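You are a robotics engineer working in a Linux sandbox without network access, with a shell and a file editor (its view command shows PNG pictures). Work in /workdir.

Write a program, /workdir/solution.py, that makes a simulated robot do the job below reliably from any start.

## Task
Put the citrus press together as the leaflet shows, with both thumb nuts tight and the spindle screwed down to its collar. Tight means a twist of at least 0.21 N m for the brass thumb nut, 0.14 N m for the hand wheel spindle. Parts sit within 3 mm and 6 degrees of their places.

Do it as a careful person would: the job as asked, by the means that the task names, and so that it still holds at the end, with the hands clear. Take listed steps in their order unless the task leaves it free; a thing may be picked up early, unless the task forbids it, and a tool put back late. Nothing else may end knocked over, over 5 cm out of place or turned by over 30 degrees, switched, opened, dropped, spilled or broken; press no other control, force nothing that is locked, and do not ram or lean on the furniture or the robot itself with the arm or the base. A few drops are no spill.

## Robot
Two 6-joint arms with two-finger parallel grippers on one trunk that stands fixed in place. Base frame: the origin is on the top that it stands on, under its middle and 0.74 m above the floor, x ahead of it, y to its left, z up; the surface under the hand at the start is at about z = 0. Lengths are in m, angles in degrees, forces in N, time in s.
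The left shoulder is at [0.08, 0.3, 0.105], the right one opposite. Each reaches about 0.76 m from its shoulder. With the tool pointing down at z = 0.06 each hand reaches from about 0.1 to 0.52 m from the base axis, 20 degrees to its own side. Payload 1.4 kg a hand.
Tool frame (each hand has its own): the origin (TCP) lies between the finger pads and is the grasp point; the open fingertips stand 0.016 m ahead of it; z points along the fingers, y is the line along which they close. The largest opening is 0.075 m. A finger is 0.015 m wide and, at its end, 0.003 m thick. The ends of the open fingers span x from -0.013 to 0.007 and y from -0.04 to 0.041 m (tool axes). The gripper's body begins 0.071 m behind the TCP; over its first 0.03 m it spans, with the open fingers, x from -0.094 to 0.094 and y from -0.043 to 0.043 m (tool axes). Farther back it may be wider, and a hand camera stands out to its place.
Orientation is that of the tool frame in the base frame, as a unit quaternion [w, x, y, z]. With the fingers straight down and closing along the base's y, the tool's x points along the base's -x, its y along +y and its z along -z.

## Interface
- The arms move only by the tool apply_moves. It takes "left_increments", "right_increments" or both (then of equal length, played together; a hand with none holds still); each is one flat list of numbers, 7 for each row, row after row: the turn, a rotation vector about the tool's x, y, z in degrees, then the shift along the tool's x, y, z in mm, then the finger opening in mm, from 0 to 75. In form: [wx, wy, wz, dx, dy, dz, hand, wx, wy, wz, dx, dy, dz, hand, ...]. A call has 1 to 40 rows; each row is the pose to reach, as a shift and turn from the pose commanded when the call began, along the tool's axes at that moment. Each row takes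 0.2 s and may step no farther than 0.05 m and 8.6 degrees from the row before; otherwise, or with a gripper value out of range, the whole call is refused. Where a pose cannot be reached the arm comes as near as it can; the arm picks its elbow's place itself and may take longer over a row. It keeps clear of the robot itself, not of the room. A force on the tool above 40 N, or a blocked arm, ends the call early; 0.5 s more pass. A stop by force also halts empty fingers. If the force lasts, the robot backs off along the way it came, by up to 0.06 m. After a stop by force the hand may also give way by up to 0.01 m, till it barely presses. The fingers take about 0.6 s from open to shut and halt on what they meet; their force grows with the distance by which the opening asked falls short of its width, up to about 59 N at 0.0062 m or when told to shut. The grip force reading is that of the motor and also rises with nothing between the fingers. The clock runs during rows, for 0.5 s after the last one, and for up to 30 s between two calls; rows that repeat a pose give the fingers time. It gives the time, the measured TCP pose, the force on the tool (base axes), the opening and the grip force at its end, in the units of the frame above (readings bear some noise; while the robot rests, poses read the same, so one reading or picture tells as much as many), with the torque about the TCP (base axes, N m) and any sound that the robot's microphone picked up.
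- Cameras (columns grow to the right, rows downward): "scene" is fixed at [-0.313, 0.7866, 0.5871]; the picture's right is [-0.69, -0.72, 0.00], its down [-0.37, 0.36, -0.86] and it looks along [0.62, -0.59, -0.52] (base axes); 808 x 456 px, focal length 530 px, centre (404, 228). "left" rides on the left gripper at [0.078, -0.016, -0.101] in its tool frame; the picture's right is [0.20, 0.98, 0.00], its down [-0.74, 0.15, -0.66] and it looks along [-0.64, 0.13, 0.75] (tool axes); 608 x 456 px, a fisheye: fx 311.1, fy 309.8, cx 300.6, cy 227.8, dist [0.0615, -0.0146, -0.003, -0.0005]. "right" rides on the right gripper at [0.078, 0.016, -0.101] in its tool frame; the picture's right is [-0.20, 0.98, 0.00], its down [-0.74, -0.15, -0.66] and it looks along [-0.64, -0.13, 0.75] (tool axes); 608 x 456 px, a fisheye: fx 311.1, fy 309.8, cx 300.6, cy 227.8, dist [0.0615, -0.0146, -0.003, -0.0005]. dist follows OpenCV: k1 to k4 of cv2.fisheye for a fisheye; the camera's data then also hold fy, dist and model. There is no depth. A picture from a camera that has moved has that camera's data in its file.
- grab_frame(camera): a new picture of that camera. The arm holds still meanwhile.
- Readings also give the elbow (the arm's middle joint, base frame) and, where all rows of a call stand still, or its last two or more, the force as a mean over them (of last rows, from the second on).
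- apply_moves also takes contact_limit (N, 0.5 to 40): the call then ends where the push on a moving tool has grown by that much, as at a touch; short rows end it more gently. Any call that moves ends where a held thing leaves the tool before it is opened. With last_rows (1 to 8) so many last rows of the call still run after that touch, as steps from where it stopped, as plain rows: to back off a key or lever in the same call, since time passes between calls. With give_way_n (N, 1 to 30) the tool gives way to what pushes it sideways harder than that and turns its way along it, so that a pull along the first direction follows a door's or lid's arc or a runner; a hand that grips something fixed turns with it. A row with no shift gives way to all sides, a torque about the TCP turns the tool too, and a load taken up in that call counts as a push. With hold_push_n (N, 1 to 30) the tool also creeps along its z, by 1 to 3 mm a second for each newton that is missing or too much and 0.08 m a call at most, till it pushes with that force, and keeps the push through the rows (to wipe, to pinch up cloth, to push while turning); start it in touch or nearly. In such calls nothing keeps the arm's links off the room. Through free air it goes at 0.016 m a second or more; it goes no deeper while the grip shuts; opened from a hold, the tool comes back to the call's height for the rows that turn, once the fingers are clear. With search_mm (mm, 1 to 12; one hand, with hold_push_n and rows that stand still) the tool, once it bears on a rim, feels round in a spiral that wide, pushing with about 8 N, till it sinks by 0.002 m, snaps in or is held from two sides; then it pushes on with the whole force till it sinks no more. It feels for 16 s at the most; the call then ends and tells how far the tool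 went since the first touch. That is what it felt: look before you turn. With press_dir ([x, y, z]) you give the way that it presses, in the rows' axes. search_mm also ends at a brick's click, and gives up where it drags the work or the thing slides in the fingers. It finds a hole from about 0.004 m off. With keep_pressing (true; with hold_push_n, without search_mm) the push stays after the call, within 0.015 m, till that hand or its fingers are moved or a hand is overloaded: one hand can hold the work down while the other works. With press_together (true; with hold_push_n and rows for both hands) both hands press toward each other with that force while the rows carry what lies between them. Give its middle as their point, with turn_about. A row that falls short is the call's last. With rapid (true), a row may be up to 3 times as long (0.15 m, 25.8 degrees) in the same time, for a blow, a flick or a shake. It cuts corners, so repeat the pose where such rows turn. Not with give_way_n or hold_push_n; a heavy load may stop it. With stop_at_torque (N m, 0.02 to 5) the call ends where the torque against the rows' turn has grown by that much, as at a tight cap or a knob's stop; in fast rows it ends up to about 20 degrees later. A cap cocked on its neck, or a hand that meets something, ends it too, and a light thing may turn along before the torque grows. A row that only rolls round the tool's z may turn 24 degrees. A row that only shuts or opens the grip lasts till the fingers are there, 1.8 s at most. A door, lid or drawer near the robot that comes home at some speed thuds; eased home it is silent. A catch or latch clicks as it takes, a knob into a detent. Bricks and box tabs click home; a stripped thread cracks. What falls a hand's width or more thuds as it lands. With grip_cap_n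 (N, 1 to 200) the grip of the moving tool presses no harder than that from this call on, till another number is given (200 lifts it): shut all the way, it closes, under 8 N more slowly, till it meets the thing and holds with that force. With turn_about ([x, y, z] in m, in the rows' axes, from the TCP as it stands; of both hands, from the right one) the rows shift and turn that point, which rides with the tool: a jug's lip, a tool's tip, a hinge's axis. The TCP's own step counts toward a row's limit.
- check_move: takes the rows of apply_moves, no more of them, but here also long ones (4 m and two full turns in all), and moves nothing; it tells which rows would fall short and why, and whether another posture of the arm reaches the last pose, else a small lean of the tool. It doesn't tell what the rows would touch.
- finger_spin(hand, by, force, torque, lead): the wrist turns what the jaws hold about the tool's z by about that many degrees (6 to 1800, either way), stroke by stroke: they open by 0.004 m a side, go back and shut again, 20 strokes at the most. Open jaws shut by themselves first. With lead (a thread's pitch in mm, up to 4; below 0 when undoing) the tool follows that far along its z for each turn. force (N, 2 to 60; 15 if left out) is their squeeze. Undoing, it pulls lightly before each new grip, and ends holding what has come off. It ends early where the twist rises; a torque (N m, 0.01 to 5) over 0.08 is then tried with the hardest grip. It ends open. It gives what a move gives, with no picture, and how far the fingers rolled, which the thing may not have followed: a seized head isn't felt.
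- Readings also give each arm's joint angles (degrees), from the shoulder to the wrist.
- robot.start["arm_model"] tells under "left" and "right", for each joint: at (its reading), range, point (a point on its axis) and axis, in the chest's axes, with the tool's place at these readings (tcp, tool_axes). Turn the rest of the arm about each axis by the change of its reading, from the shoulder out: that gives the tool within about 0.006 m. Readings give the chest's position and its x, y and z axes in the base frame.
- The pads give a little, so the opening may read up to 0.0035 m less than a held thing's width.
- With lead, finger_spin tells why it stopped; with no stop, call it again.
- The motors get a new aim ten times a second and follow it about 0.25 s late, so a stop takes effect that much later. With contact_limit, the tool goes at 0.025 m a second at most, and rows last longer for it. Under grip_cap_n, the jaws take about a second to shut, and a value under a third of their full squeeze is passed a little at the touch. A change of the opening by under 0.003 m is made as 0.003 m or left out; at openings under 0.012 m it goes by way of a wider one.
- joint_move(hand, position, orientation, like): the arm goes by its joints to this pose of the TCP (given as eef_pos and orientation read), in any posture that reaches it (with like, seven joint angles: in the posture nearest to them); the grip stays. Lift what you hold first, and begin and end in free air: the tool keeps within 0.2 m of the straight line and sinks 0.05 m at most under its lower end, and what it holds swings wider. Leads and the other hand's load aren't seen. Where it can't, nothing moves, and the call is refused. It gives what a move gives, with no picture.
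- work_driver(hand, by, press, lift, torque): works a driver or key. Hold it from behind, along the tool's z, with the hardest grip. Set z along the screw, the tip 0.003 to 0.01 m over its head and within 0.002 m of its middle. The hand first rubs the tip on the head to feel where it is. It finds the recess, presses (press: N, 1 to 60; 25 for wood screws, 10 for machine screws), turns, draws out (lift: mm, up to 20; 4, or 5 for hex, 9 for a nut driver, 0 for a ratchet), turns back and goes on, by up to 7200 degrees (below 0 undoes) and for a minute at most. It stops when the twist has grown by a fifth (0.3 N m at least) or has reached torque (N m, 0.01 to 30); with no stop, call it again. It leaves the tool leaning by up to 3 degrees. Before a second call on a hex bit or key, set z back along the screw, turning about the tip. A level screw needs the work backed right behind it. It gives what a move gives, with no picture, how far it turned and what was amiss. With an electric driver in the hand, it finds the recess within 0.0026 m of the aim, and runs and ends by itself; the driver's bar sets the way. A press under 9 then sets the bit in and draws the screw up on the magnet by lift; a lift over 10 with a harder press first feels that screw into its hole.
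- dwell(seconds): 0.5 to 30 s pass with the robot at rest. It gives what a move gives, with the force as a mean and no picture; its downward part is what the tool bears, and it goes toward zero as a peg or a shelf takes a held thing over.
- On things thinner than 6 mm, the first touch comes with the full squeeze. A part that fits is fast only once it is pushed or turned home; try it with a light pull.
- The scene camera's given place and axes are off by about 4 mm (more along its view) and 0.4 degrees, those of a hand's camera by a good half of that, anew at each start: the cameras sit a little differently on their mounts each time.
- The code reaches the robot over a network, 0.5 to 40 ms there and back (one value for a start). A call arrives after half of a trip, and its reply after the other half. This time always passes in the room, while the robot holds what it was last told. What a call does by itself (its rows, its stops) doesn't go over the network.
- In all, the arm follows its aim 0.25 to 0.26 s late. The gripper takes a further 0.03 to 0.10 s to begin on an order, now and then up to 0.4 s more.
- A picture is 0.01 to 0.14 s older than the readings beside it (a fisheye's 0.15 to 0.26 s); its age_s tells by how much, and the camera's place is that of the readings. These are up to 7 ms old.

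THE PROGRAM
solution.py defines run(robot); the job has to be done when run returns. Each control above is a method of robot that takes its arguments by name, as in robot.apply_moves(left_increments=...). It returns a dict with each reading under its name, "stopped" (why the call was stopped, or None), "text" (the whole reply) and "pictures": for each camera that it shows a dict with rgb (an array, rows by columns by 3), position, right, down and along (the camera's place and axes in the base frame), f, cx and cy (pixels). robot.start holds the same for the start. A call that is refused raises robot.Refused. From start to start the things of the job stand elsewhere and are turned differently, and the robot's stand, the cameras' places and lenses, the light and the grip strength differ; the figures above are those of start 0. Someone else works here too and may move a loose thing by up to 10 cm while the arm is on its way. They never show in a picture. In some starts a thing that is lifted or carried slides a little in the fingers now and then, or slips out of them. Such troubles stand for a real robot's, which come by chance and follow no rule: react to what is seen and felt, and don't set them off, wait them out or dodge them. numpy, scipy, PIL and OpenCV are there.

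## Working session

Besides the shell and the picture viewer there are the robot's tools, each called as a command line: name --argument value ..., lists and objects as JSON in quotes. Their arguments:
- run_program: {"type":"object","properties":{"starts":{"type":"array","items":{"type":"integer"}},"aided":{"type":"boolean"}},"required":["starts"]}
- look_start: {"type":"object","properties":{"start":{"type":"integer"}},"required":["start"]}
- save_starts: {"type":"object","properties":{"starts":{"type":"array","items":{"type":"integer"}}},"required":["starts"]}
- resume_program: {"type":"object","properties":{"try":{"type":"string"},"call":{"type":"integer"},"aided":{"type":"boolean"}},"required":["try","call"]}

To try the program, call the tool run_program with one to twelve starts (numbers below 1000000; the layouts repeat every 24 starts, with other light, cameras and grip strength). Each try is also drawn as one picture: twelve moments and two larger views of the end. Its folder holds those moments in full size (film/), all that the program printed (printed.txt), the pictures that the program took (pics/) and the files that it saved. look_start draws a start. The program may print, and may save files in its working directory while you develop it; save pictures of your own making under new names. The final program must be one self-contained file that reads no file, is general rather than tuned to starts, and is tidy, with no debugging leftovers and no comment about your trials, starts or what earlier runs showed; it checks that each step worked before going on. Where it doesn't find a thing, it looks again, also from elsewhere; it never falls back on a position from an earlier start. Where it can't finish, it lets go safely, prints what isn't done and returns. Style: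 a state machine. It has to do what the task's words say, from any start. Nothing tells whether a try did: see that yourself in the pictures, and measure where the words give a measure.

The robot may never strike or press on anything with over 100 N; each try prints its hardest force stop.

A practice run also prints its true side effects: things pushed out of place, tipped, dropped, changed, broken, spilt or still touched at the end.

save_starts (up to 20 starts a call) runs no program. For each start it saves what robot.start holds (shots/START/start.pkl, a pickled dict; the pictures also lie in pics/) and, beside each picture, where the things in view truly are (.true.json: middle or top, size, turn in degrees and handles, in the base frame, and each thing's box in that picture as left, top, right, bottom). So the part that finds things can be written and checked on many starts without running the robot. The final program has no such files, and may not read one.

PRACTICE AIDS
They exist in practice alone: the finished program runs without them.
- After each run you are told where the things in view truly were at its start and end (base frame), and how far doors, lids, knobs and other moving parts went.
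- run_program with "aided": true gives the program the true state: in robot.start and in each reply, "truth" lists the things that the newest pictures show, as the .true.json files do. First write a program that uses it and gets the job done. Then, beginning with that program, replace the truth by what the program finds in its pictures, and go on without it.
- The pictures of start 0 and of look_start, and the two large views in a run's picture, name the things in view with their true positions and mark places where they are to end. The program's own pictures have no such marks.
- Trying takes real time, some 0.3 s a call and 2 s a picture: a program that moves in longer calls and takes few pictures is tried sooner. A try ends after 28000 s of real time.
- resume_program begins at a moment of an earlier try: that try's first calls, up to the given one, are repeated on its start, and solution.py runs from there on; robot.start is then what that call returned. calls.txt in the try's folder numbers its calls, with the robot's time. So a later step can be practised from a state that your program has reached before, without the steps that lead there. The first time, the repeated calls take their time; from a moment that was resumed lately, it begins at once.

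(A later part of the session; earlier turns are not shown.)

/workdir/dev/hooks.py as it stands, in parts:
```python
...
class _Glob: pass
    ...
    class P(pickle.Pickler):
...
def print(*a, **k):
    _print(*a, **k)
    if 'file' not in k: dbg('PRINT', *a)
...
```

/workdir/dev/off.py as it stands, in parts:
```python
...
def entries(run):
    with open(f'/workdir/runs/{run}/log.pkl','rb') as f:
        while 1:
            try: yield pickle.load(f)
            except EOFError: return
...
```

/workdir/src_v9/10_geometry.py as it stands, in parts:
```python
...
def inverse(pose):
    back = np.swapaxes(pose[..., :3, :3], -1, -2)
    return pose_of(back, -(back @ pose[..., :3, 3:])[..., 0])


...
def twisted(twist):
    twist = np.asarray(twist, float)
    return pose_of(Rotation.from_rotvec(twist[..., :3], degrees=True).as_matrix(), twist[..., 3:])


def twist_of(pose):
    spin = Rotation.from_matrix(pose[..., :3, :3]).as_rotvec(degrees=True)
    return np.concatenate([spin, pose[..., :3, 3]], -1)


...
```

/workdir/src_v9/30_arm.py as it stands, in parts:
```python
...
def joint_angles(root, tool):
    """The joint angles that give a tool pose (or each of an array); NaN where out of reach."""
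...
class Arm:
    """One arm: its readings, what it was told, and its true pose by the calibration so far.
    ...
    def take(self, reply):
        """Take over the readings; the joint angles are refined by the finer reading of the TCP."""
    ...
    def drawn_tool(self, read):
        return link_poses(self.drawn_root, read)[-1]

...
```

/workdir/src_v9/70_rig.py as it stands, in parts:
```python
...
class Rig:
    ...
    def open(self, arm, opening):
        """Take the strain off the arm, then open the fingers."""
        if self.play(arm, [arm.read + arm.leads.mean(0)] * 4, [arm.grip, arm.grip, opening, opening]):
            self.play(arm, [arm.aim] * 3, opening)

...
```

```bash
cd /workdir; cat src/50_scene.py src/80_lookout.py
```

```text
# ---------------------------------------------------------------------------------------------
# The scene: where everything is, and how well that is known
# ---------------------------------------------------------------------------------------------
@dataclass(eq=False)
class Thing:
    """A part. Its pose is relative to its holder: the table (None), an arm's tool or another thing."""
    kind: Kind
    slot: slice
    pose: np.ndarray = None
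    holder: object = None
    fitted: bool = False  # it has its place in the press
    tight: bool = False  # it has been tightened on its thread
    dropped: bool = False  # it may lie any way up
    agreement: float = 0.0  # how well its outline met the picture when it was last found

    @property
    def name(self):
        return self.kind.name

    @property
    def rests(self):
        return [*self.kind.rests, *self.kind.tumbles * self.dropped]

    @property
    def holds(self):
        return [*self.kind.holds, *self.kind.rescues * self.dropped]

    def world(self):
        if self.holder is None:
            return self.pose
        return (self.holder.tool() if isinstance(self.holder, Arm) else self.holder.world()) @ self.pose


@dataclass
class Sighting:
    """What one picture says on the twist of a thing against the camera."""
    twist: np.ndarray
    information: np.ndarray
    pull: np.ndarray
    agreement: float
    count: int


FEW_POINTS = 14
SILL = 90.0  # a sill or the like may stand out of the wall by nearly this much


class Scene:
    def __init__(self, start):
        size = len(CALIBRATION)
        self.arms = [Arm('left', start, 0), Arm('right', start, size)]
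        kinds = (BASE, LEAFLET, BOARD, YOKE, SIEVE, CONE, NUT, NUT, SLEEVE, SLEEVE, SPINDLE, CRADLE, FUNNEL, CUP, DOME)
        self.things = [Thing(kind, slice(2 * size + 6 * i, 2 * size + 6 * i + 6)) for i, kind in enumerate(kinds)]
        self.base = self.things[0]
        self.covariance = np.diag(np.r_[CALIBRATION_SPREAD, CALIBRATION_SPREAD, np.zeros(6 * len(kinds))] ** 2)
        self.last_read = {arm: arm.read for arm in self.arms}
        chest = 1000 * np.array(start['chest position'])
        foot = Shape(Lathe([(0, 0), (58, 0), (58, 8), (48, 8), (48, 150), (0, 150)]), box((-37, 37), (-101, 101), (0, 12)))
        mast = Shape(Lathe([(0, 0), (56, 0), (56, 110), (0, 110)]),
                     Block([(x + lean, y, z) for x in (-35, 35) for y in (-35, 35) for lean, z in ((0, 100), (-160, 700))]))
        self.fixtures = [(foot, arm.foot) for arm in self.arms] + [(mast, shift(*chest[:2]))]
        # Until the wall is found, it may stand anywhere beyond the room that the arms take up at the start.
        normals = turn(Z, np.arange(0, 360, 15))[:, :3, X]
        taken = [(normals @ centres[0].T + radii).max(1) for centres, radii in (arm.balls(arm.q, OPEN) for arm in self.arms)]
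        taken += [normals @ arm.foot[:3, 3] + 255 for arm in self.arms]
        self.walls, self.wall_found = np.c_[normals, np.max(taken, 0) + SILL], False

    def other(self, arm):
        return self.arms[arm is self.arms[0]]

    def all(self, kind):
        return [thing for thing in self.things if thing.kind is kind]

    def known(self):
        return [thing for thing in self.things if thing.pose is not None]

    def tall_things(self):
        return [thing for thing in self.known() if thing.kind is LEAFLET]

    # --- the filter ---

    def arm_slopes(self, arm, read, lag, camera=False):
        """How the tool or the camera moves (as a twist in the base frame) with the filter's state."""
        links = link_poses(arm.root, read + arm.joint_error(read, lag))
        slopes = np.zeros((6, len(self.covariance)))
        slopes[:, arm.slot] = np.hstack([joint_twists(links) * term for term in arm.error_terms(read, lag)]
                                        + [adjoint(arm.root @ shift(z=-105)), adjoint(links[-1] @ arm.mount) * camera])
        return slopes

    def slopes(self, thing):
        """The same for a thing, or for whatever may hold one."""
        if thing is None:
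            return np.zeros((6, len(self.covariance)))
        if isinstance(thing, Arm):
            return self.arm_slopes(thing, thing.read, thing.aim - thing.read)
        slopes = self.slopes(thing.holder)
        slopes[:, thing.slot] = adjoint(thing.world())
        return slopes

    def moved(self, arm, read):
        """The passing errors of an arm's joints are forgotten as the joints move."""
        change = np.abs(read - self.last_read[arm])
        self.last_read[arm] = read
        kept = np.exp(-change / 12 - 0.15 * np.tanh(change / 0.3))
        cells = np.arange(arm.slot.start, arm.slot.stop)[PASSING]
        arm.calibration[PASSING] *= kept
        self.covariance[cells] *= kept[:, None]
        self.covariance[:, cells] *= kept
        self.covariance[cells, cells] += (1 - kept ** 2) * CALIBRATION_SPREAD[PASSING] ** 2

    def put(self, thing, world, holder, spread, frame=None):
        """Take a thing to be at a pose from now on, forgetting what was known before."""
        thing.holder, thing.pose = holder, shift()
        thing.pose = inverse(thing.world()) @ world
        self.covariance[thing.slot] = self.covariance[:, thing.slot] = 0
        self.loosen(thing, spread, frame)

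    def loosen(self, thing, spread, frame=None):
        """Allow for a twist of that spread, in the given frame or else upright at the thing's middle."""
        world = thing.world()
        if frame is None:
            frame = shift(*carry(world, [thing.kind.shape.middle * [1, 1, 0.3]])[0])
        root = adjoint(inverse(world) @ frame) * spread
        self.covariance[thing.slot, thing.slot] += root @ root.T

    def doubt(self, thing, point, against):
        """Covariance (3 x 3, base frame) of a point of a thing against another thing or a tool."""
        lever = adjoint(shift(*-carry(thing.world(), [point])[0]))[3:]
        slopes = lever @ (self.slopes(thing) - self.slopes(against))
        return slopes @ self.covariance @ slopes.T

    def relative_slopes(self, view, thing):
        return adjoint(inverse(thing.world())) @ (self.slopes(thing) - self.arm_slopes(view.arm, view.read, view.lag, True))

    def absorb(self, slopes, information, pull):
        """The Kalman update for a measurement in information form."""
        shared = self.covariance @ slopes.T
        gain = shared @ np.linalg.inv(np.eye(len(pull)) + information @ slopes @ shared)
        change = gain @ pull
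        self.covariance -= gain @ information @ shared.T
        self.covariance = (self.covariance + self.covariance.T) / 2
        for arm in self.arms:
            arm.calibration += change[arm.slot]
        for thing in self.known():
            thing.pose = thing.pose @ twisted(change[thing.slot])

    # --- fitting outlines ---

    def hidden(self, view, points, things):
        eye, hidden = view.camera()[:3, 3], view.screened(points)
        for shape, pose in self.fixtures + [(thing.kind.shape, thing.world()) for thing in things]:
            hidden |= shape.hides(carry(inverse(pose), [eye])[0], carry(inverse(pose), points))
        return hidden

    def visible_edges(self, view, thing, world):
        """The edge points (in its own axes) that a thing at that pose would show in the view."""
        shape, relative = thing.kind.shape, inverse(view.camera()) @ world
        middle = carry(relative, [shape.middle])[0]
        if angle_between(middle, np.eye(3)[Z]) > 60 + np.degrees(shape.size / length(middle)) or length(middle) > 800:
            return np.zeros((2, 0, 3))
        eye = inverse(relative)[:3, 3]
        points, directions = shape.edges(eye, np.clip(length(middle) / 75, max(1.5, shape.size / 45), 12))
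        shown = view.lens.covers(view.lens.pixels(carry(relative, points))) & (length(np.cross(unit(points - eye), directions)) > 0.25)
        shown[shown] = ~shape.hides(eye, points[shown])
        others = [other for other in self.known() if other is not thing]
        shown[shown] = ~self.hidden(view, carry(world, points[shown]), others)
        return points[shown], directions[shown]

    def sight(self, view, thing):
        """Fit a thing's outline to a picture, within what is known of its pose. None if too little shows."""
        world = thing.world()
        relative = inverse(view.camera()) @ world
        points, directions = self.visible_edges(view, thing, world)
        if len(points) < FEW_POINTS:
            return None
        slopes = self.relative_slopes(view, thing)
        prior = slopes @ self.covariance @ slopes.T + 1e-6 * np.eye(6)
        outline, twist = Outline(view, relative, points, directions), np.zeros(6)
        doubt = outline.doubt(prior)
        if doubt > 1.5:
            twist = outline.search(prior)
        for spreads in ((2.5, 2, 1.5), (1.5, 1.2, 1), (1, 0.8, 0.7, 0.7))[0 if doubt > 8 else 1 if doubt > 1.5 else 2:]:
            if twist.any():
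                points, directions = self.visible_edges(view, thing, world @ twisted(twist))
                if len(points) < FEW_POINTS:
                    return None
                outline = Outline(view, relative @ twisted(twist), points, directions)
            outline.find_edges(round(2 * spreads[0]) + 2)
            start = twist
            for spread in spreads:
                information, pull = outline.match(twist - start, spread)
                pull = pull + information @ start
                twist = np.linalg.solve(information + np.linalg.inv(prior), pull)
        # The edges of one picture err together: by a shift, by their scale and by a slight turn.
        eye, middle = inverse(relative)[:3, 3], points.mean(0)
        pixel = length(middle - eye) / view.lens.focal[0]
        share = pixel / np.sqrt((length(points - middle) ** 2).mean())
        facing = Rotation.align_vectors([middle - eye], [[0, 0, 1]])[0].as_matrix()
        common = adjoint(pose_of(facing, middle)) * [15 * share, 15 * share, 6 * share, 0.15 * pixel, 0.15 * pixel,
                                                     0.25 * share * length(middle - eye)]
        weaken = np.linalg.inv(np.eye(6) + information @ common @ common.T)
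        return Sighting(twist, weaken @ information, weaken @ pull, outline.agreement.mean(), len(points))

    def measure(self, view, things=None):
        """Update the scene from a picture. Returns the sighting of each thing that should show in it."""
        self.moved(view.arm, view.read)
        sightings = {}
        for thing in self.known() if things is None else things:
            sighting = self.sight(view, thing)
            if sighting:
                sightings[thing] = sighting
                if sighting.agreement > thing.kind.agreement and thing.kind is not LEAFLET:
                    self.absorb(self.relative_slopes(view, thing), sighting.information, sighting.pull)
        self.moved(view.arm, view.arm.read)
        return sightings

    def refit(self, view, thing, spreads, frame=None, least=None):
        """Measure a thing that may have shifted by a little, or else by up to about one of the growing spreads.

        Returns whether it was found, or None if too little of it shows.
        """
        before, fits, least = self.state(), [], least or thing.kind.agreement
        first, *wider = np.asarray(spreads, float)
        for spread, penalty in [(0.1 * first, 0), (0.4 * first, 0.015), (first, 0.035)] + [(each, 0.07) for each in wider]:
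            self.loosen(thing, spread, frame)
            sighting = self.measure(view, [thing]).get(thing)
            if sighting:
                fits.append((sighting.agreement - penalty, sighting.agreement, self.state()))
            self.restore(before)
            if not sighting or sighting.agreement > max(0.5, thing.agreement - 0.04):
                break
        if not fits:
            return None
        merit, agreement, state = max(fits, key=lambda fit: fit[0])
        if merit < least:
            return False
        self.restore(state)
        thing.agreement = agreement
        return True

    # --- finding things ---

    def state(self):
        return (self.covariance.copy(), dict(self.last_read), [arm.calibration.copy() for arm in self.arms],
                [(thing.pose, thing.holder) for thing in self.things])

    def restore(self, state):
        covariance, last_read, calibrations, poses = state
        self.covariance, self.last_read = covariance.copy(), dict(last_read)
        for arm, calibration in zip(self.arms, calibrations):
            arm.calibration = calibration.copy()
        for thing, (pose, holder) in zip(self.things, poses):
            thing.pose, thing.holder = pose, holder

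    def best_views(self, views, thing, count):
        """The views that show the most of a thing from the nearest."""
        world, worth = thing.world(), []
        for view in views:
            points, _ = self.visible_edges(view, thing, world)
            worth.append(len(points) / length(view.camera()[:3, 3] - world[:3, 3]) * (len(points) >= FEW_POINTS))
        return [views[i] for i in np.argsort(worth)[::-1][:count] if worth[i]]

    def try_out(self, thing, guesses, views, holder=None):
        """Fit a thing to several views from each guess (merit, pose, spread). Keep the best, if it is good."""
        before, best, best_score = self.state(), None, thing.kind.agreement
        for merit, pose, spread in guesses:
            self.put(thing, pose, holder, spread)
            chosen = self.best_views(views, thing, 4)
            for view in chosen[:2]:
                self.measure(view, [thing])
            scores = [sighting.agreement for view in chosen[::-1] for sighting in self.measure(view, [thing]).values()]
            score = np.sum(scores) / (len(scores) + 0.3) + 0.5 * (merit - 0.2)
            if score > best_score:
                best, best_score = self.state(), score
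            self.restore(before)
        if best:
            self.restore(best)
            thing.agreement = best_score
        return best is not None

    def free(self, xy):
        """Whether the middle of a further thing could be at these places on the table."""
        points = np.c_[xy, np.full(len(xy), 10)]
        taken = (points @ self.walls[:, :3].T > self.walls[:, 3] - 25).any(1) & self.wall_found
        taken |= np.min([length(points - arm.foot[:3, 3]) for arm in self.arms], 0) > 800
        for shape, pose in self.fixtures + [(thing.kind.shape, thing.world()) for thing in self.known()]:
            inside = carry(inverse(pose), points)
            taken |= ((inside > shape.low - [10, 10, 0]) & (inside < shape.high + 10)).all(1) & (shape.gap(inside) < 35)
        return ~taken

    def detect(self, thing, overhead):
        """Look for a thing on the table where nothing else is. Returns whether it was found."""
        thing.pose, thing.holder, guesses = None, None, []
        for rest in thing.rests:
            spread = [0.02, 0.02, 3 if thing.kind.period else 0.02, 3, 3, 0.1] if rest[Z, Z] > 0.99 else [0.7, 0.7, 4, 3, 3, 0.4]
            guesses += [(merit, pose, spread) for merit, pose in overhead.candidates(thing.kind, rest, self.free)]
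        guesses.sort(key=lambda guess: -guess[0])
        guesses = [guess for guess in guesses[:4 + 4 * thing.dropped] if guess[0] > 0.6 * guesses[0][0]]
        return self.try_out(thing, guesses, overhead.views)

    def detect_base(self, views):
        """Find the base in a single picture, as the arms' pictures do not agree before it has calibrated them."""
        guesses = [(*guess, view) for view in views
                   for guess in Overhead(self, [view]).candidates(BASE, shift(), self.free, 1)]
        before = self.state()
        for _, pose, view in sorted(guesses, key=lambda guess: -guess[0])[:3]:
            self.put(self.base, pose, None, [0.02, 0.02, 20, 100, 100, 0.1])
            ray = unit(carry(inverse(pose), [view.camera()[:3, 3]])[0])
            information = np.diag([0, 0, 1, 1, 1, 1]) / 25 - np.outer(np.r_[0, 0, 0, ray], np.r_[0, 0, 0, ray]) / 25
            self.absorb(self.relative_slopes(view, self.base), information, np.zeros(6))
            sighting = self.measure(view).get(self.base)
            if sighting and sighting.agreement > BASE.agreement + 0.1:
                self.calibrate([other for other in views if other is not view])
                return True
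            self.restore(before)
        return False

    def wall_behind(self, leaflet, overhead):
        """The plane of the wall: it stands behind the leaflet, and along the table's edges."""
        wall = overhead.straightest(leaflet.pose) @ shift(y=LEAFLET.shape.high[Y] + 10)
        return np.array([[*wall[:3, Y], wall[:3, Y] @ wall[:3, 3]]])

    def detect_wall(self, views):
        """Look for the leaflet and the wall. They count as found once further pictures show them where they were."""
        leaflet, = self.all(LEAFLET)
        before, leaflet.pose = leaflet.pose, None
        overhead = Overhead(self, views)
        if self.detect(leaflet, overhead):
            wall = self.wall_behind(leaflet, overhead)
            if min(wall[0, 3] - wall[0, :3] @ pose[:3, 3] for pose in [self.base.pose] + [arm.foot for arm in self.arms]) < 100:
                leaflet.pose = None
            elif before is not None and (np.abs(twist_of(inverse(before) @ leaflet.pose)) < [1, 1, 10, 40, 40, 5]).all():
                self.walls, self.wall_found = wall, True
        return self.wall_found

    def calibrate(self, views):
        """Measure the base in the views, in each turn taking the one that leaves the least room for a mistake."""
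        edges = {view: self.visible_edges(view, self.base, self.base.world()) for view in views}
        views = [view for view in views if len(edges[view][0]) > 5 * FEW_POINTS]

        def risk(view):
            slopes = self.relative_slopes(view, self.base)
            outline = Outline(view, inverse(view.camera()) @ self.base.world(), *edges[view])
            return (outline.doubt(slopes @ self.covariance @ slopes.T) + 2) / len(outline.pixels)

        while views:
            view = min(views, key=risk)
            views.remove(view)
            self.measure(view, [self.base])


class Lookout:
    """Finds things on the table, with both hands' cameras."""

    def __init__(self, scene, planner, rig):
        self.scene, self.planner, self.rig = scene, planner, rig
        xy = np.stack(np.meshgrid(np.arange(-190, 800, 35), np.arange(-700, 740, 35)), -1).reshape(-1, 2)
        self.points = np.c_[xy, np.full(len(xy), 12.0)]
        self.begin()

    def begin(self, near=None):
        """Start a new search with no pictures, above all round a place."""
        self.views, self.near = [], near

    def wanted(self):
        """How much a further picture of each point of the table is wanted."""
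        scene, points = self.scene, self.points
        reach = np.min([length(points - arm.foot[:3, 3]) for arm in scene.arms], 0)
        wanted = np.clip((720 - reach) / 120, 0, 1) * scene.free(points[:, :2])
        if self.near is None:
            wanted *= 0.25 + np.exp(-(length((points - [320, 50, 0]) * [1, 0.65, 0]) / 350) ** 2)
        else:
            wanted *= 0.03 + np.exp(-(length((points - self.near)[:, :2]) / 130) ** 2)
        return wanted * np.exp(-sum(self.planner.sight_lines(view, points) for view in self.views) / 0.6)

    def sweep(self, arms, count):
        """Take so many pictures with each arm."""
        for arm in arms:
            self.rig.park(self.scene.other(arm))
            wanted = self.wanted()
            for _ in range(count):
                q = self.planner.vantage(arm, self.points, wanted)
                if q is not None and self.visit(arm, q):
                    wanted *= np.exp(-self.planner.sight_lines(self.views[-1], self.points) / 0.6)

    def visit(self, arm, q):
        arrived = self.rig.travel(arm, q, OPEN)
        if arrived:
            self.views.append(self.rig.look(arm))
        return arrived

    def study_base(self, arms, count):
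        """Calibrate the arms by pictures of the base, from postures unlike those so far."""
        base = self.scene.base
        for arm in arms:
            self.rig.park(self.scene.other(arm))
            for _ in range(count):
                points = carry(base.world(), [(x, y, z) for x in (-80, 80) for y, z in ((-55, 16), (55, 16), (0, 130))])
                so_far = np.array([view.read for view in self.views if view.arm is arm] or [arm.read])
                q = self.planner.viewpoint(arm, points, (270, 430), elevations=(30, 80), subjects=[base], unlike=so_far)
                if q is not None and self.visit(arm, q):
                    self.scene.calibrate(self.views[-1:])

    def missing(self):
        return [thing for thing in self.scene.things if thing.pose is None]

    def recognise(self, overhead):
        """Look for the missing things in the pictures so far."""
        scene = self.scene
        board, = scene.all(BOARD)
        for thing in self.missing():
            if thing.kind is SLEEVE and board.pose is not None:
                pegs = [peg for peg in board.world() @ PEGS if all(
                    length(other.world()[:3, 3] - peg[:3, 3]) > 20 for other in scene.known() if other.kind is SLEEVE)]
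                if scene.try_out(thing, [(0.2, peg, [1, 1, 0.02, 2, 2, 0.5]) for peg in pegs], self.views):
                    continue
            scene.detect(thing, overhead)
```

```bash
cd /workdir; ls dev; ls runs | tail -30
```

```text
## ctx5: dev/fake2.py S = blind smoke test of whole job; dev/x2.py tighten experiment; batch 015 launched 16:57
## ctx7: job rewritten; batch 017 (12-23) launched 19:40
## ctx10: batch 019 (59,36-40,42-47) launched 23:17, src_v9
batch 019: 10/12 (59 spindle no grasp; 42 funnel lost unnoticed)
agr.py
ba.py
calls.py
camfit.py
cams.pkl
cent.py
cent2.py
conv.py
conv2.py
cuts.py
cuts2.py
det.py
dims.pkl
dims.py
dims2.py
ed.py
em2.py
em3.py
em4.py
em5.py
errmodel.py
fake.py
fake2.py
feas.py
fit0.py
g1.py
hooks.py
hz.py
jl.py
jq.py
kin.py
lag.py
lay.py
layouts.pkl
lays.py
lib0.py
mask_left.png
mask_right.png
mklay.py
off.py
plan0.py
probe.py
probe2.py
probe3.py
probe4.py
probe5.py
prof.py
see.py
show.py
slips.py
sp0.py
spd.py
spd2.py
st.py
survey_opt.py
t1.py
t2.py
t3.py
t4.py
t5.py
t6.py
t7.py
t8.py
trk.py
vis0.py
x1.py
x2.py
x3.py
xs.py
017_start18
017_start19
017_start20
017_start21
017_start22
017_start23
018_start24
018_start25
018_start26
018_start27
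018_start28
018_start29
018_start30
018_start31
018_start32
018_start33
018_start34
018_start41
019_start36
019_start37
019_start38
019_start39
019_start40
019_start42
019_start43
019_start44
019_start45
019_start46
019_start47
019_start59
```

```bash
cd /workdir; cat dev/lag.py dev/jq.py dev/calls.py dev/ed.py dev/st.py dev/off.py; sed -n 1,110p src/10_geometry.py
```

```text
"""lag.py RUN side: reckoned aim against the aim that the force reading implies"""
exec(open('/workdir/dev/off.py').read())
def series(run,name):
    out=[]
    for e in entries(run):
        if e[0]=='start': a=Arm(name,e[1],0);cmd=a.drawn_tool(a.read)
        if e[0]=='call' and e[2]=='apply_moves' and name+'_increments' in e[3]:
            k,r=e[3],e[4];R=np.reshape(k[name+'_increments'],(-1,7));a.take(r)
            short=any('out of reach' in x for x in r)
            cmd=a.drawn_tool(a.read) if r['stopped'] or short else cmd@twisted(R[-1,:6])
            links=link_poses(a.drawn_root,a.read);J=adjoint(shift(*-links[-1][:3,3]))@joint_twists(links)
            tau=J[:3].T@a.torque+np.degrees(J[3:].T@a.force)/1000
            out.append(dict(call=e[1],read=a.read,lag=joint_angles(a.drawn_root,cmd)-a.read,tau=tau,stop=bool(r['stopped'] or short),cmd=cmd,rows=len(R),root=a.drawn_root,opt=[x for x in k if 'incre' not in x],way=length(R[-1,3:6])))
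    return out
if __name__=='__main__':
    S=series(sys.argv[1],sys.argv[2])
    L=np.array([s['lag'] for s in S]);T=np.array([s['tau'] for s in S])/STIFFNESS;ok=np.isfinite(L).all(1)
    dL,dT=np.diff(L[ok],axis=0),np.diff(T[ok],axis=0)
    print('slope',[(round(np.polyfit(dT[:,j],dL[:,j],1)[0],2),round(np.corrcoef(dT[:,j],dL[:,j])[0,1],2)) for j in range(6)])
    for s in S[::int(sys.argv[3])]:
        true=link_poses(s['root'],s['read']-s['tau']/STIFFNESS)[-1];d=true@inverse(s['cmd'])
        print(s['call'],'S'*s['stop'],s['read'].round(),'lag',s['lag'].round(1),'F',(-s['tau']/STIFFNESS).round(1),'rot',twist_of(d)[:3].round(1),'pos',(true-s['cmd'])[:3,3].round(1))
"""jq.py RUN c0 c1: joint readings and commanded joints (dead reckoned) per call"""
import sys; sys.path.insert(0,'/workdir'); sys.path.insert(0,'/workdir/dev')
import pickle,numpy as np
import solution as S
np.set_printoptions(precision=2,suppress=True,linewidth=220)
run,c0,c1=sys.argv[1],int(sys.argv[2]),int(sys.argv[3])
with open(f'/workdir/runs/{run}/log.pkl','rb') as f:
    while 1:
        try: e=pickle.load(f)
        except EOFError: break
        if e[0]=='start':
            arms={n:S.Arm(n,e[1],0) for n in ('left','right')}; cmd={n:a.drawn_tool(a.read) for n,a in arms.items()}
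        if e[0]=='call' and e[2]=='apply_moves':
            k,r=e[3],e[4]
            n='left' if 'left_increments' in k else 'right';R=np.reshape(k[n+'_increments'],(-1,7));a=arms[n]
            a.take(r)
            cmd[n]=a.drawn_tool(a.read) if r['stopped'] else cmd[n]@S.twisted(R[-1,:6])
            if c0<=e[1]<=c1:
                aim=S.joint_angles(a.drawn_root,cmd[n])
                print(e[1],n[0],len(R),'read',a.read,'aim-read',aim-a.read,'pos',a.drawn_tool(a.read)[:3,3].round(1),'cmd',cmd[n][:3,3].round(1))
"""calls.py RUN c0 c1: brief list of calls"""
import pickle,sys,numpy as np
np.set_printoptions(precision=2,suppress=True,linewidth=200)
run,c0,c1=sys.argv[1],int(sys.argv[2]),int(sys.argv[3])
with open(f'/workdir/runs/{run}/log.pkl','rb') as f:
    while 1:
        try: e=pickle.load(f)
        except EOFError: break
        if e[0]=='call' and c0<=e[1]<=c1:
            k,r=e[3],e[4]
            if e[2]!='apply_moves': print(e[1],e[2],k);continue
            a='left' if 'left_increments' in k else 'right';R=np.reshape(k[a+'_increments'],(-1,7))
            print(e[1],a,len(R),'rows grips',R[[0,len(R)//4,-1],6],{x:y for x,y in k.items() if 'incr' not in x},'t',r['time_s'],'pos',np.array(r[a+'_eef_pos'])*1000,'open',r[a+'_opening'],r[a+'_gripper_force'],'F',r[a+'_force'],(r['stopped'] or '')[:70],[(x,r[x]) for x in r if 'sound' in x or 'reach' in x])
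class Ed:
    def __init__(s,p): s.p='/workdir/'+p;s.s=open(s.p).read()
    def __enter__(s): return s
    def __exit__(s,t,*a):
        if t is None: open(s.p,'w').write(s.s)
    def r(s,a,b):
        assert s.s.count(a)==1,(s.s.count(a),a);s.s=s.s.replace(a,b)
    def span(s,a,b,new):
        assert s.s.count(a)==1,(s.s.count(a),a);i=s.s.index(a);j=s.s.index(b,i+1) if b else len(s.s);s.s=s.s[:i]+new+s.s[j:]
"""helpers: job snapshot at a state"""
exec(open('/workdir/dev/off.py').read())
def job_at(run,call,name=None):
    out=None
    for e in entries(run):
        if e[0]=='start': st=e[1]
        if e[0]=='state' and e[1]<=call and (name is None or e[2]==name): out=e
    job=_loads(zlib.decompress(out[3]));job.scene.fixtures=Scene(st).fixtures
    job.steps=STEPS[len(STEPS)-len(job.steps):]
    print('at',out[1],out[2]);return job
def dbg(*a): print(*a)
def layout(sc):
    for t in sc.known(): w=t.world();print('  %-10s'%t.name,w[:3,3].round(),'yaw %.0f'%heading(w[:3,X] if w[2,2]>.7 else w[:3,Z]),'in' if t.holder else '')
    print('  wall',sc.walls if sc.wall_found else None,'feet',[a.foot[:3,3].round() for a in sc.arms])
"""offline helpers: load the src library and replay recorded pictures"""
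import pickle,glob,sys,time,numpy as np,cv2
sys.path.insert(0,'/workdir/dev')
for f in sorted(glob.glob('/workdir/src/*.py')): exec(compile(open(f).read(),f,'exec'))
np.set_printoptions(precision=2,linewidth=220,suppress=True)
NAMES={'press base':BASE,'steel juice cup':CUP,'yellow pulp sieve':SIEVE,'funnel cradle':CRADLE,'press funnel':FUNNEL,'orange reamer cone':CONE,'press dome':DOME,'green yoke':YOKE,'long black sleeve':SLEEVE,'hand wheel spindle':SPINDLE,'brass thumb nut':NUT,'beech peg board':BOARD,'leaflet':LEAFLET}
def true_pose(t):
    k=NAMES[t['name']];c=np.array(t['centre'])*1000
    return shift(*c)@turn(Z,t['yaw'])@turn(Y,t['tilt'])@shift(z=-t['size'][2]*500)
def old_views(run,scene):
    import lib0
    L=pickle.load(open(f'/workdir/runs/{run}/log.pkl','rb'));V=[];arms={a.name:a for a in scene.arms}
    for e in L:
        if e[0]=='move':
            for a in scene.arms: a.take(e[4])
            arms[e[1]].aim=lib0.ik(e[1],e[2],e[3])
        if e[0]=='pic':
            p=dict(e[3]);p['rgb']=cv2.imdecode(p['png'],1)[:,:,::-1].copy();v=View(p,arms[e[1]],scene.other(arms[e[1]]));v.truth=e[5];v.tag=e[2];V.append(v)
    return V
def start_of(s): return pickle.load(open(f'/workdir/shots/{s}/start.pkl','rb'))
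def overlay(scene,v,k=2,things=None,flip=True):
    im=cv2.resize((255*(v.rgb[:,:,::-1]/255.)**.75).astype(np.uint8),None,fx=k,fy=k,interpolation=cv2.INTER_CUBIC)
    for t in things or scene.known():
        w=t.world();P,_=scene.visible_edges(v,t,w)
        for u in v.lens.pixels(carry(inverse(v.camera())@w,P)):
            u=((u+.5)*k).astype(int);im[u[1]-(k>2):u[1]+1,u[0]-(k>2):u[0]+1]=(0,0,255) if t.kind.colour not in('orange',) else (255,0,0)
    return cv2.rotate(im,cv2.ROTATE_180) if flip else im
def grid(ims,n,path='/tmp/a.png'):
    h=max(i.shape[0] for i in ims);w=max(i.shape[1] for i in ims)
    ims=[cv2.copyMakeBorder(i,0,h-i.shape[0],0,w-i.shape[1],cv2.BORDER_CONSTANT) for i in ims]
    while len(ims)%n: ims.append(np.zeros_like(ims[0]))
    cv2.imwrite(path,np.vstack([np.hstack(ims[i:i+n]) for i in range(0,len(ims),n)]))
def seed(scene,T,noise=0):
    used=set()
    for t in T:
        if t['name'] not in NAMES: continue
        th=[x for x in scene.all(NAMES[t['name']]) if x not in used][0];used.add(th)
        th.true=true_pose(t);scene.put(th,shift(*RANDOM.normal(size=2)*noise)@th.true,None,[.02,.02,3*bool(th.kind.period),3+noise,3+noise,.1] if th.kind is not SPINDLE else [2,2,3,3,3,1])
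import zlib,io
_hk=open('/workdir/dev/hooks.py').read()
exec(_hk[:_hk.index('class _Robot')].replace("_G = globals()","_G = globals()\nclass _Robot: pass"))
def entries(run):
    with open(f'/workdir/runs/{run}/log.pkl','rb') as f:
        while 1:
            try: yield pickle.load(f)
            except EOFError: return
def snap(e,start):
    sc,v=_loads(zlib.decompress(e[2]));sc.fixtures=Scene(start).fixtures;v.rgb=cv2.imdecode(v.rgb,1);v.truth=e[3];return sc,v
def views_of(run):
    """fresh scene + all views of a run, bound to it"""
    V=[]
    for e in entries(run):
        if e[0]=='start': st=e[1];sc=Scene(st)
        if e[0]=='view':
            _,v=snap(e,st);v.arm=sc.arms[v.arm.side<0];v.lens=v.arm.lens;v.arm_balls=getattr(v,'arm_balls',None) or v.other_arm;V.append(v)
    T={(t['name'],tuple(t['centre'])):t for t in st.get('truth',[])+[t for v in V for t in v.truth or []]}
    return sc,V,list(T.values()),st
def why(sc,arm,q,opening,ignore=(),load=()):
    c,r=arm.balls(q,opening,load);c=c[0];n0=len(load);out=[((c[:,2]-r)[30+n0:-4].min(),'floor',(c[:,2]-r)[30+n0:-4].argmin()+30+n0)]
    for n,(sh,p) in [('fix',f) for f in sc.fixtures]+[(t.name,(t.kind.shape,t.world())) for t in sc.known() if t not in ignore]:
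        g=sh.gap(carry(inverse(p),c));g=np.where(g<45,g-r,99)[:-4 if n=='fix' else None];out.append((g.min(),n,g.argmin()))
    g=(sc.walls[:,3]-c@sc.walls[:,:3].T).min(1)-r;g=np.minimum(g,6+14*g/SILL);out.append((g.min(),'wall',g.argmin()))
    out.append((2*arm.body_gap(q)[0]-15,'body',0))
    return [(round(g),n,int(i)-n0,c[i].round().astype(int).tolist()) for g,n,i in sorted(out)[:2]]
# ---------------------------------------------------------------------------------------------
# Poses and solids
# ---------------------------------------------------------------------------------------------
X, Y, Z = 0, 1, 2


def turn(axis, degrees):
    """Rotation about a coordinate axis; an array of angles gives an array of poses."""
    angle = np.radians(degrees)
    i, j = (axis + 1) % 3, (axis + 2) % 3
    pose = np.zeros(np.shape(angle) + (4, 4))
    pose[..., axis, axis] = pose[..., 3, 3] = 1
    pose[..., i, i] = pose[..., j, j] = np.cos(angle)
    pose[..., j, i] = np.sin(angle)
    pose[..., i, j] = -pose[..., j, i]
    return pose


def shift(x=0.0, y=0.0, z=0.0):
    """Translation; arrays of coordinates give an array of poses."""
    offset = np.stack(np.broadcast_arrays(x, y, z), -1)
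    pose = turn(Z, np.zeros(offset.shape[:-1]))
    pose[..., :3, 3] = offset
    return pose


def pose_of(rotation, position):
    pose = shift(*np.moveaxis(np.asarray(position, float), -1, 0))
    pose[..., :3, :3] = rotation
    return pose


def inverse(pose):
    back = np.swapaxes(pose[..., :3, :3], -1, -2)
    return pose_of(back, -(back @ pose[..., :3, 3:])[..., 0])


def carry(pose, points):
    """The points (n x 3), moved by a pose or by each of an array of poses."""
    return np.asarray(points, float) @ np.swapaxes(pose[..., :3, :3], -1, -2) + pose[..., None, :3, 3]


def twisted(twist):
    twist = np.asarray(twist, float)
    return pose_of(Rotation.from_rotvec(twist[..., :3], degrees=True).as_matrix(), twist[..., 3:])


def twist_of(pose):
    spin = Rotation.from_matrix(pose[..., :3, :3]).as_rotvec(degrees=True)
    return np.concatenate([spin, pose[..., :3, 3]], -1)


def adjoint(pose):
    """The matrix that takes a twist in the pose's own axes to the outer frame."""
    rotation = pose[:3, :3]
    lever = np.radians(np.cross(pose[:3, 3], rotation.T).T)
    return np.block([[rotation, np.zeros((3, 3))], [lever, rotation]])


def length(vectors):
    return np.sqrt(np.einsum('...i,...i', vectors, vectors))


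def unit(vectors):
    return vectors / np.maximum(length(vectors), 1e-9)[..., None]


def heading(vector):
    return np.degrees(np.arctan2(vector[..., 1], vector[..., 0]))


def angle_between(a, b):
    return np.degrees(np.arccos(np.clip((unit(a) * unit(b)).sum(-1), -1, 1)))


def along(start, end, spacing):
    """Points spread over a straight edge, with its direction at each."""
    count = max(1, int(round(length(end - start) / spacing)))
    points = start + ((np.arange(count) + 0.5) / count)[:, None] * (end - start)
    return points, np.tile(unit(end - start), (count, 1))


SKIN = 0.8  # a surface this near before a point does not hide it


class Lathe:
    """A solid of revolution, from its closed (radius, height) profile, running anticlockwise.

    The corners listed in `smooth` show an edge only where they are part of the silhouette.
    """

    def __init__(self, profile, x=0.0, smooth=()):
        self.profile = np.array(profile, float)
        self.at = np.array([x, 0.0, 0.0])
        self.smooth = smooth
        self.low = self.profile[:, 1].min()
        self.radius, self.high = self.profile.max(0)
        inside = np.zeros((int(2 * (self.high - self.low)) + 201, int(2 * self.radius) + 101), np.uint8)
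        cv2.fillPoly(inside, [np.round(2 * (self.profile + [0, 50 - self.low])).astype(np.int32)], 1)
        self.gaps = (distance_transform_edt(1 - inside) - distance_transform_edt(inside)) / 2

    def corners(self):
        return self.at + [(x, y, z) for x in (-self.radius, self.radius)
                          for y in (-self.radius, self.radius) for z in (self.low, self.high)]

    def gap(self, points):
        """Distance of the points from the solid (true up to 50 mm, below zero inside)."""
        row = np.clip(2 * (points[:, 2] - self.low) + 100.5, 0, self.gaps.shape[0] - 1)
        column = np.minimum(2 * np.hypot(points[:, 0] - self.at[0], points[:, 1]) + 0.5, self.gaps.shape[1] - 1)
        return self.gaps[row.astype(int), column.astype(int)]
```

```bash
cd /workdir; cat > dev/drift.py <<'E'
"""drift.py RUN: plot lag (aim-read) per joint and as Cartesian offset over calls"""
exec(open('/workdir/dev/off.py').read())
def series(run,name):
    out=[]
    for e in entries(run):
        if e[0]=='start': a=Arm(name,e[1],0);cmd=a.drawn_tool(a.read);prev=a.read
        if e[0]=='call' and e[2]=='apply_moves' and name+'_increments' in e[3]:
            k,r=e[3],e[4];R=np.reshape(k[name+'_increments'],(-1,7));a.take(r)
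            short=any('out of reach' in x for x in r)
            path=joint_angles(a.drawn_root,cmd@twisted(R[:,:6]))
            cmd=a.drawn_tool(a.read) if r['stopped'] or short else cmd@twisted(R[-1,:6])
            out.append(dict(call=e[1],read=a.read,prev=prev,aim=joint_angles(a.drawn_root,cmd),stop=bool(r['stopped'] or short),cmd=cmd,tool=a.drawn_tool(a.read),path=path,root=a.drawn_root,opt=[x for x in k if 'incre' not in x],opening=a.opening,keys=[x for x in r if x not in KN]))
            prev=a.read
    return out
KN=set()
def plot(rows,labels,marks,W=1500,H=90,scale=None):
    im=np.full((H*len(rows),W,3),255,np.uint8);n=len(rows[0])
    for i,(r,l) in enumerate(zip(rows,labels)):
        s=scale[i];y0=H*i+H//2;cv2.line(im,(0,y0),(W,y0),(200,200,200));cv2.line(im,(0,H*i),(W,H*i),(0,0,0))
        for j,v in enumerate(r):
            if np.isfinite(v): cv2.circle(im,(int(j*W/n),int(np.clip(y0-v/s*H/2,H*i,H*i+H-1))),2,(200,0,0),-1)
        cv2.putText(im,f'{l} +-{s}',(2,H*i+12),0,.4,(0,0,255))
    for j,t in marks: cv2.line(im,(int(j*W/n),0),(int(j*W/n),len(im)),(0,150,0) if t else (0,0,255));cv2.putText(im,t,(int(j*W/n),len(im)-3),0,.4,(0,0,0))
    return im
if __name__=='__main__':
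    S=series(sys.argv[1],sys.argv[2])
    L=np.array([s['aim']-s['read'] for s in S]);P=np.array([(s['cmd']-s['tool'])[:3,3] for s in S]);Rr=np.array([twist_of(s['cmd']@inverse(s['tool']))[:3] for s in S])
    marks=[(j,'') for j,s in enumerate(S) if s['stop']]+[(j,str(S[j]['call'])) for j in range(0,len(S),30)]
    cv2.imwrite('/tmp/a.png',plot(list(L.T)+list(P.T)+list(Rr.T),'1 2 3 4 5 6 x y z rx ry rz'.split(),marks,scale=[4]*6+[15]*3+[3]*3,H=75))
E
python3 dev/drift.py 019_start46 right; cp /tmp/a.png /tmp/b.png; python3 dev/drift.py 019_start46 left; cat runs/019_start46/printed.txt
```

```text
line_up: the right arm cannot reach there
lower: the nut does not go down
screw: the fingers do not come to rest round the spindle
The press is put together.
time 1810 cpu 86 left []
```

View /tmp/b.png

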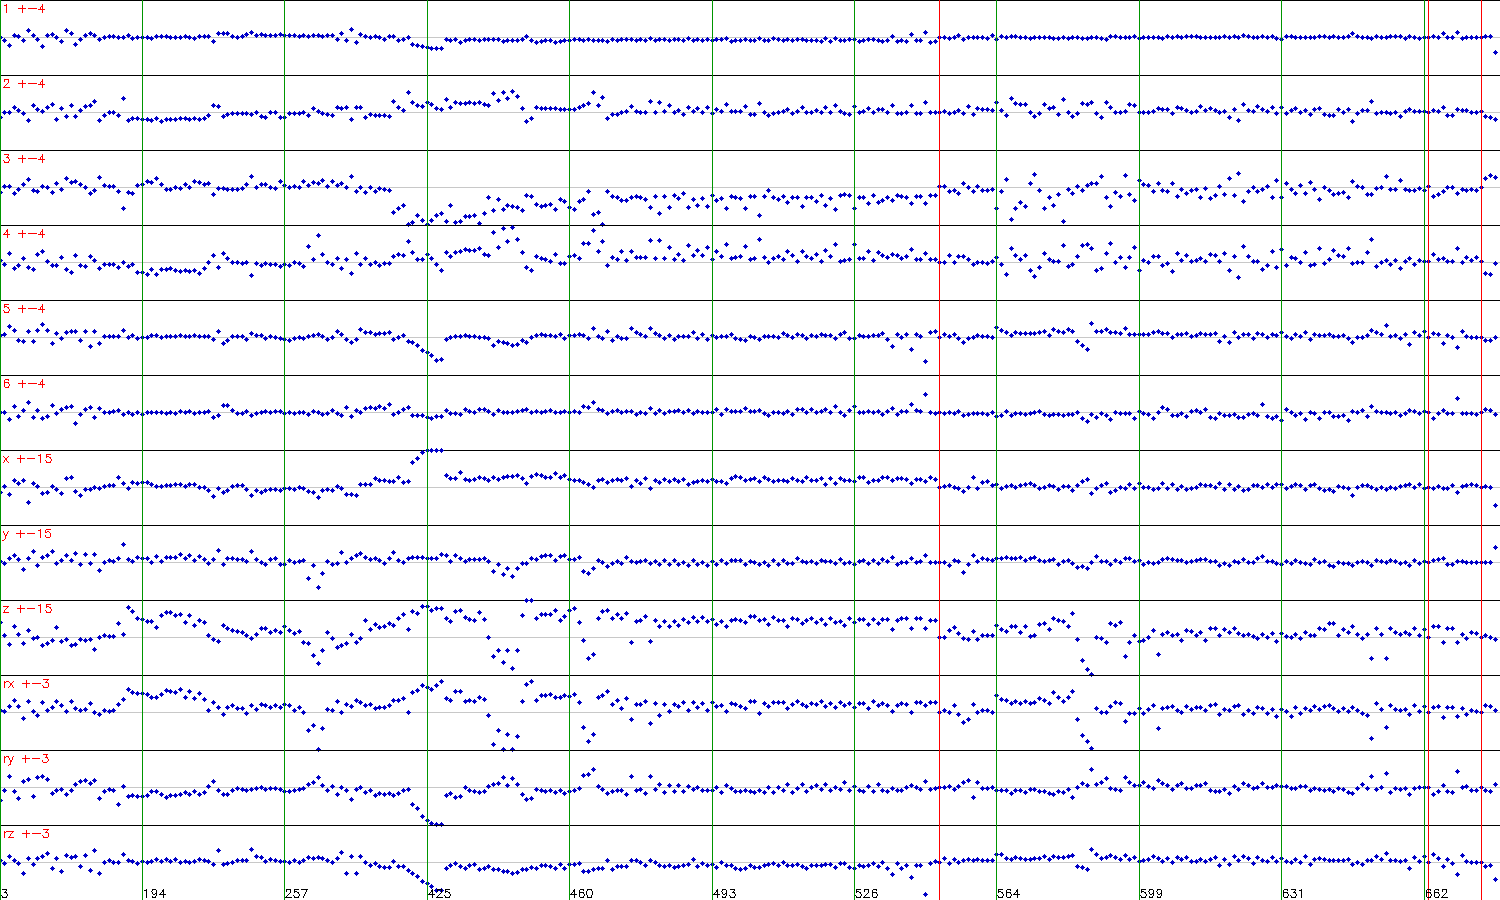

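```bash
cd /workdir; cat > /tmp/d1.py <<'E'
exec(open('/workdir/dev/drift.py').read().split("if __name__")[0])
S=series(sys.argv[1],sys.argv[2])
for s in S:
    if int(sys.argv[3])<=s['call']<=int(sys.argv[4]):
        print(s['call'],len(s['path']),'read',s['read'].round().astype(int),'lag',(s['aim']-s['read']).round(1),'d',(s['cmd']-s['tool'])[:3,3].round(1),'min',np.nanmin(s['path'],0).round().astype(int),'max',np.nanmax(s['path'],0).round().astype(int),'o %.0f'%(s['opening']),s['opt'])
E
python3 /tmp/d1.py 019_start46 right 300 426; grep -n "reach\|deliver\|line_up" runs/019_start46/dbg.txt | sed -n 20,45p
```

```text
302 29 read [-109   -2   55   83    0   -2] lag [-0.4  0.5 -0.1  0.3 -0.3  0.4] d [-2.9 -0.2 -2.6] min [-110   -1   55   49    0  -24] max [46  1 76 83 28 -2] o 75 []
318 29 read [ 56 -14  94  34   8 -39] lag [ 0.8 -0.8  1.2 -1.2 -0.6 -0.4] d [-3.2  1.2  0.8] min [-107  -15   56   33    0  -39] max [57 -1 95 82  8 -3] o 75 []
331 29 read [-109   -2   55   82    0   -2] lag [-0.6  0.4 -0.4  0.9 -0.3  0.2] d [-3.4  2.6 -2.1] min [-110  -14   55   33    0  -39] max [54 -1 95 83  8 -2] o 75 []
405 28 read [ -2  15 101  53  46 -73] lag [ 0.2  0.4 -0.1 -0.3  0.8 -0.1] d [ 0.9  3.6 -0.8] min [-108   -1   56   53    1  -73] max [ -2  15 101  82  46  -3] o 37 []
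407 3 read [ -2  15 102  52  46 -73] lag [ 0.1 -0.6 -0.6  0.4  0.5  0.4] d [0.9 1.7 6.6] min [ -2  15 101  52  47 -73] max [ -2  16 101  53  47 -73] o 37 []
408 6 read [ -2  15 101  53  46 -73] lag [-0.1 -0.3 -0.1 -0.2  0.5  0.5] d [1.  0.9 2.9] min [ -2  14 100  53  47 -73] max [ -2  15 101  54  47 -72] o 37 []
409 16 read [ -2  21 112  37  47 -73] lag [ 0.1 -0.3 -0.5 -0.1  0.3  0.4] d [3.4 1.3 4.8] min [ -2  15 101  37  47 -74] max [ -2  21 112  53  48 -72] o 48 []
411 3 read [ -2  21 111  38  47 -73] lag [-0.1 -0.4 -0.2 -0.4  0.3  0.6] d [2.6 0.5 3.8] min [ -2  20 110  37  47 -73] max [ -2  21 111  38  48 -73] o 48 []
412 3 read [ -2  21 111  38  47 -73] lag [-0.2 -0.4 -0.2 -0.2  0.3  0.4] d [ 2.7 -0.6  4.1] min [ -2  20 111  37  47 -73] max [ -2  20 111  37  47 -73] o 27 ['grip_cap_n']
413 14 read [ -2  15 101  53  47 -74] lag [ 0.  -0.5 -0.4 -0.2  0.5  0.8] d [2.1 1.3 5.6] min [ -2  14 100  39  47 -73] max [ -2  19 110  53  47 -73] o 27 []
415 19 read [ 67  28  43  73  42 -40] lag [ 0.   1.1 -2.7  0.6 -0.2 -0.3] d [2.3 3.7 4.8] min [  0  13  40  54  41 -71] max [ 67  29  99  77  47 -27] o 27 []
416 7 read [ 65  29  44  72  43 -43] lag [-0.4  0.5 -2.3  0.8 -0.1 -0.1] d [3.6 0.6 7.4] min [ 64  29  41  72  43 -43] max [ 66  31  43  73  43 -41] o 27 []
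418 3 read [ 65  29  45  72  43 -43] lag [-0.3  0.1 -2.   0.7  0.1  0.2] d [ 2.  -0.2  9. ] min [ 65  29  42  73  43 -42] max [ 65  30  43  73  43 -42] o 27 []
420 4 read [ 69  33  32  79  33 -34] lag [-0.1  2.  -4.5  2.1 -0.5  0.5] d [2.2 1.4 3.1] min [ 66  31  27  75  32 -40] max [ 69  35  39  81  40 -33] o 27 []
421 6 read [ 68  31  40  75  35 -36] lag [-0.8  1.1 -3.8  1.  -0.6 -0.3] d [ 9.7  1.7 10.1] min [ 66  31  35  76  34 -36] max [ 68  32  37  77  35 -35] o 27 []
423 7 read [ 67  32  39  76  35 -36] lag [-0.9  0.6 -3.   0.3 -0.9 -0.3] d [11.6  1.8  9.6] min [ 66  32  35  76  33 -37] max [ 67  33  38  77  34 -36] o 27 []
424 7 read [ 67  32  39  76  35 -36] lag [-1.   0.6 -3.5  0.3 -1.4 -0.3] d [13.9  2.  12.1] min [ 66  32  35  76  33 -37] max [ 67  34  36  76  34 -36] o 27 []
425 8 read [ 67  32  40  76  35 -36] lag [-1.1  1.  -4.3  0.8 -1.7 -0.6] d [15.9  1.6 12. ] min [ 66  33  35  76  33 -37] max [ 67  34  37  76  35 -36] o 27 []
426 8 read [ 67  32  39  76  35 -36] lag [-1.3  0.8 -3.6  0.4 -2.  -0.7] d [17.9  1.3 10.5] min [ 66  33  35  76  32 -37] max [ 67  34  37  77  35 -36] o 27 []
281:[219 463s] deliver cpu 53
288:[222 469s] line_up cpu 53
322:[237 501s] reach sleeve right tilt 50 w 18.2  cpu 55
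329:[246 524s] deliver cpu 56
333:[249 530s] line_up cpu 56
358:[268 565s] reach yoke left tilt 38 w 34  cpu 57
369:[277 588s] deliver cpu 58
376:[280 595s] line_up cpu 59
410:[301 624s] reach nut left tilt 38 w 28  cpu 63
419:[314 654s] deliver cpu 64
423:[317 660s] line_up cpu 64
504:[403 1004s] reach nut right tilt 48 w 28  cpu 69
513:[413 1029s] deliver cpu 70
517:[416 1036s] line_up cpu 71
523:[417 1036s] PRINT line_up: the right arm cannot reach there
526:[418 1037s] deliver cpu 71
530:[421 1041s] line_up cpu 71
551:[447 1092s] deliver cpu 73
558:[450 1096s] line_up cpu 73
639:[553 1440s] reach spindle right tilt 68 w 48  cpu 78
650:[562 1458s] deliver cpu 79
654:[565 1464s] line_up cpu 79
```

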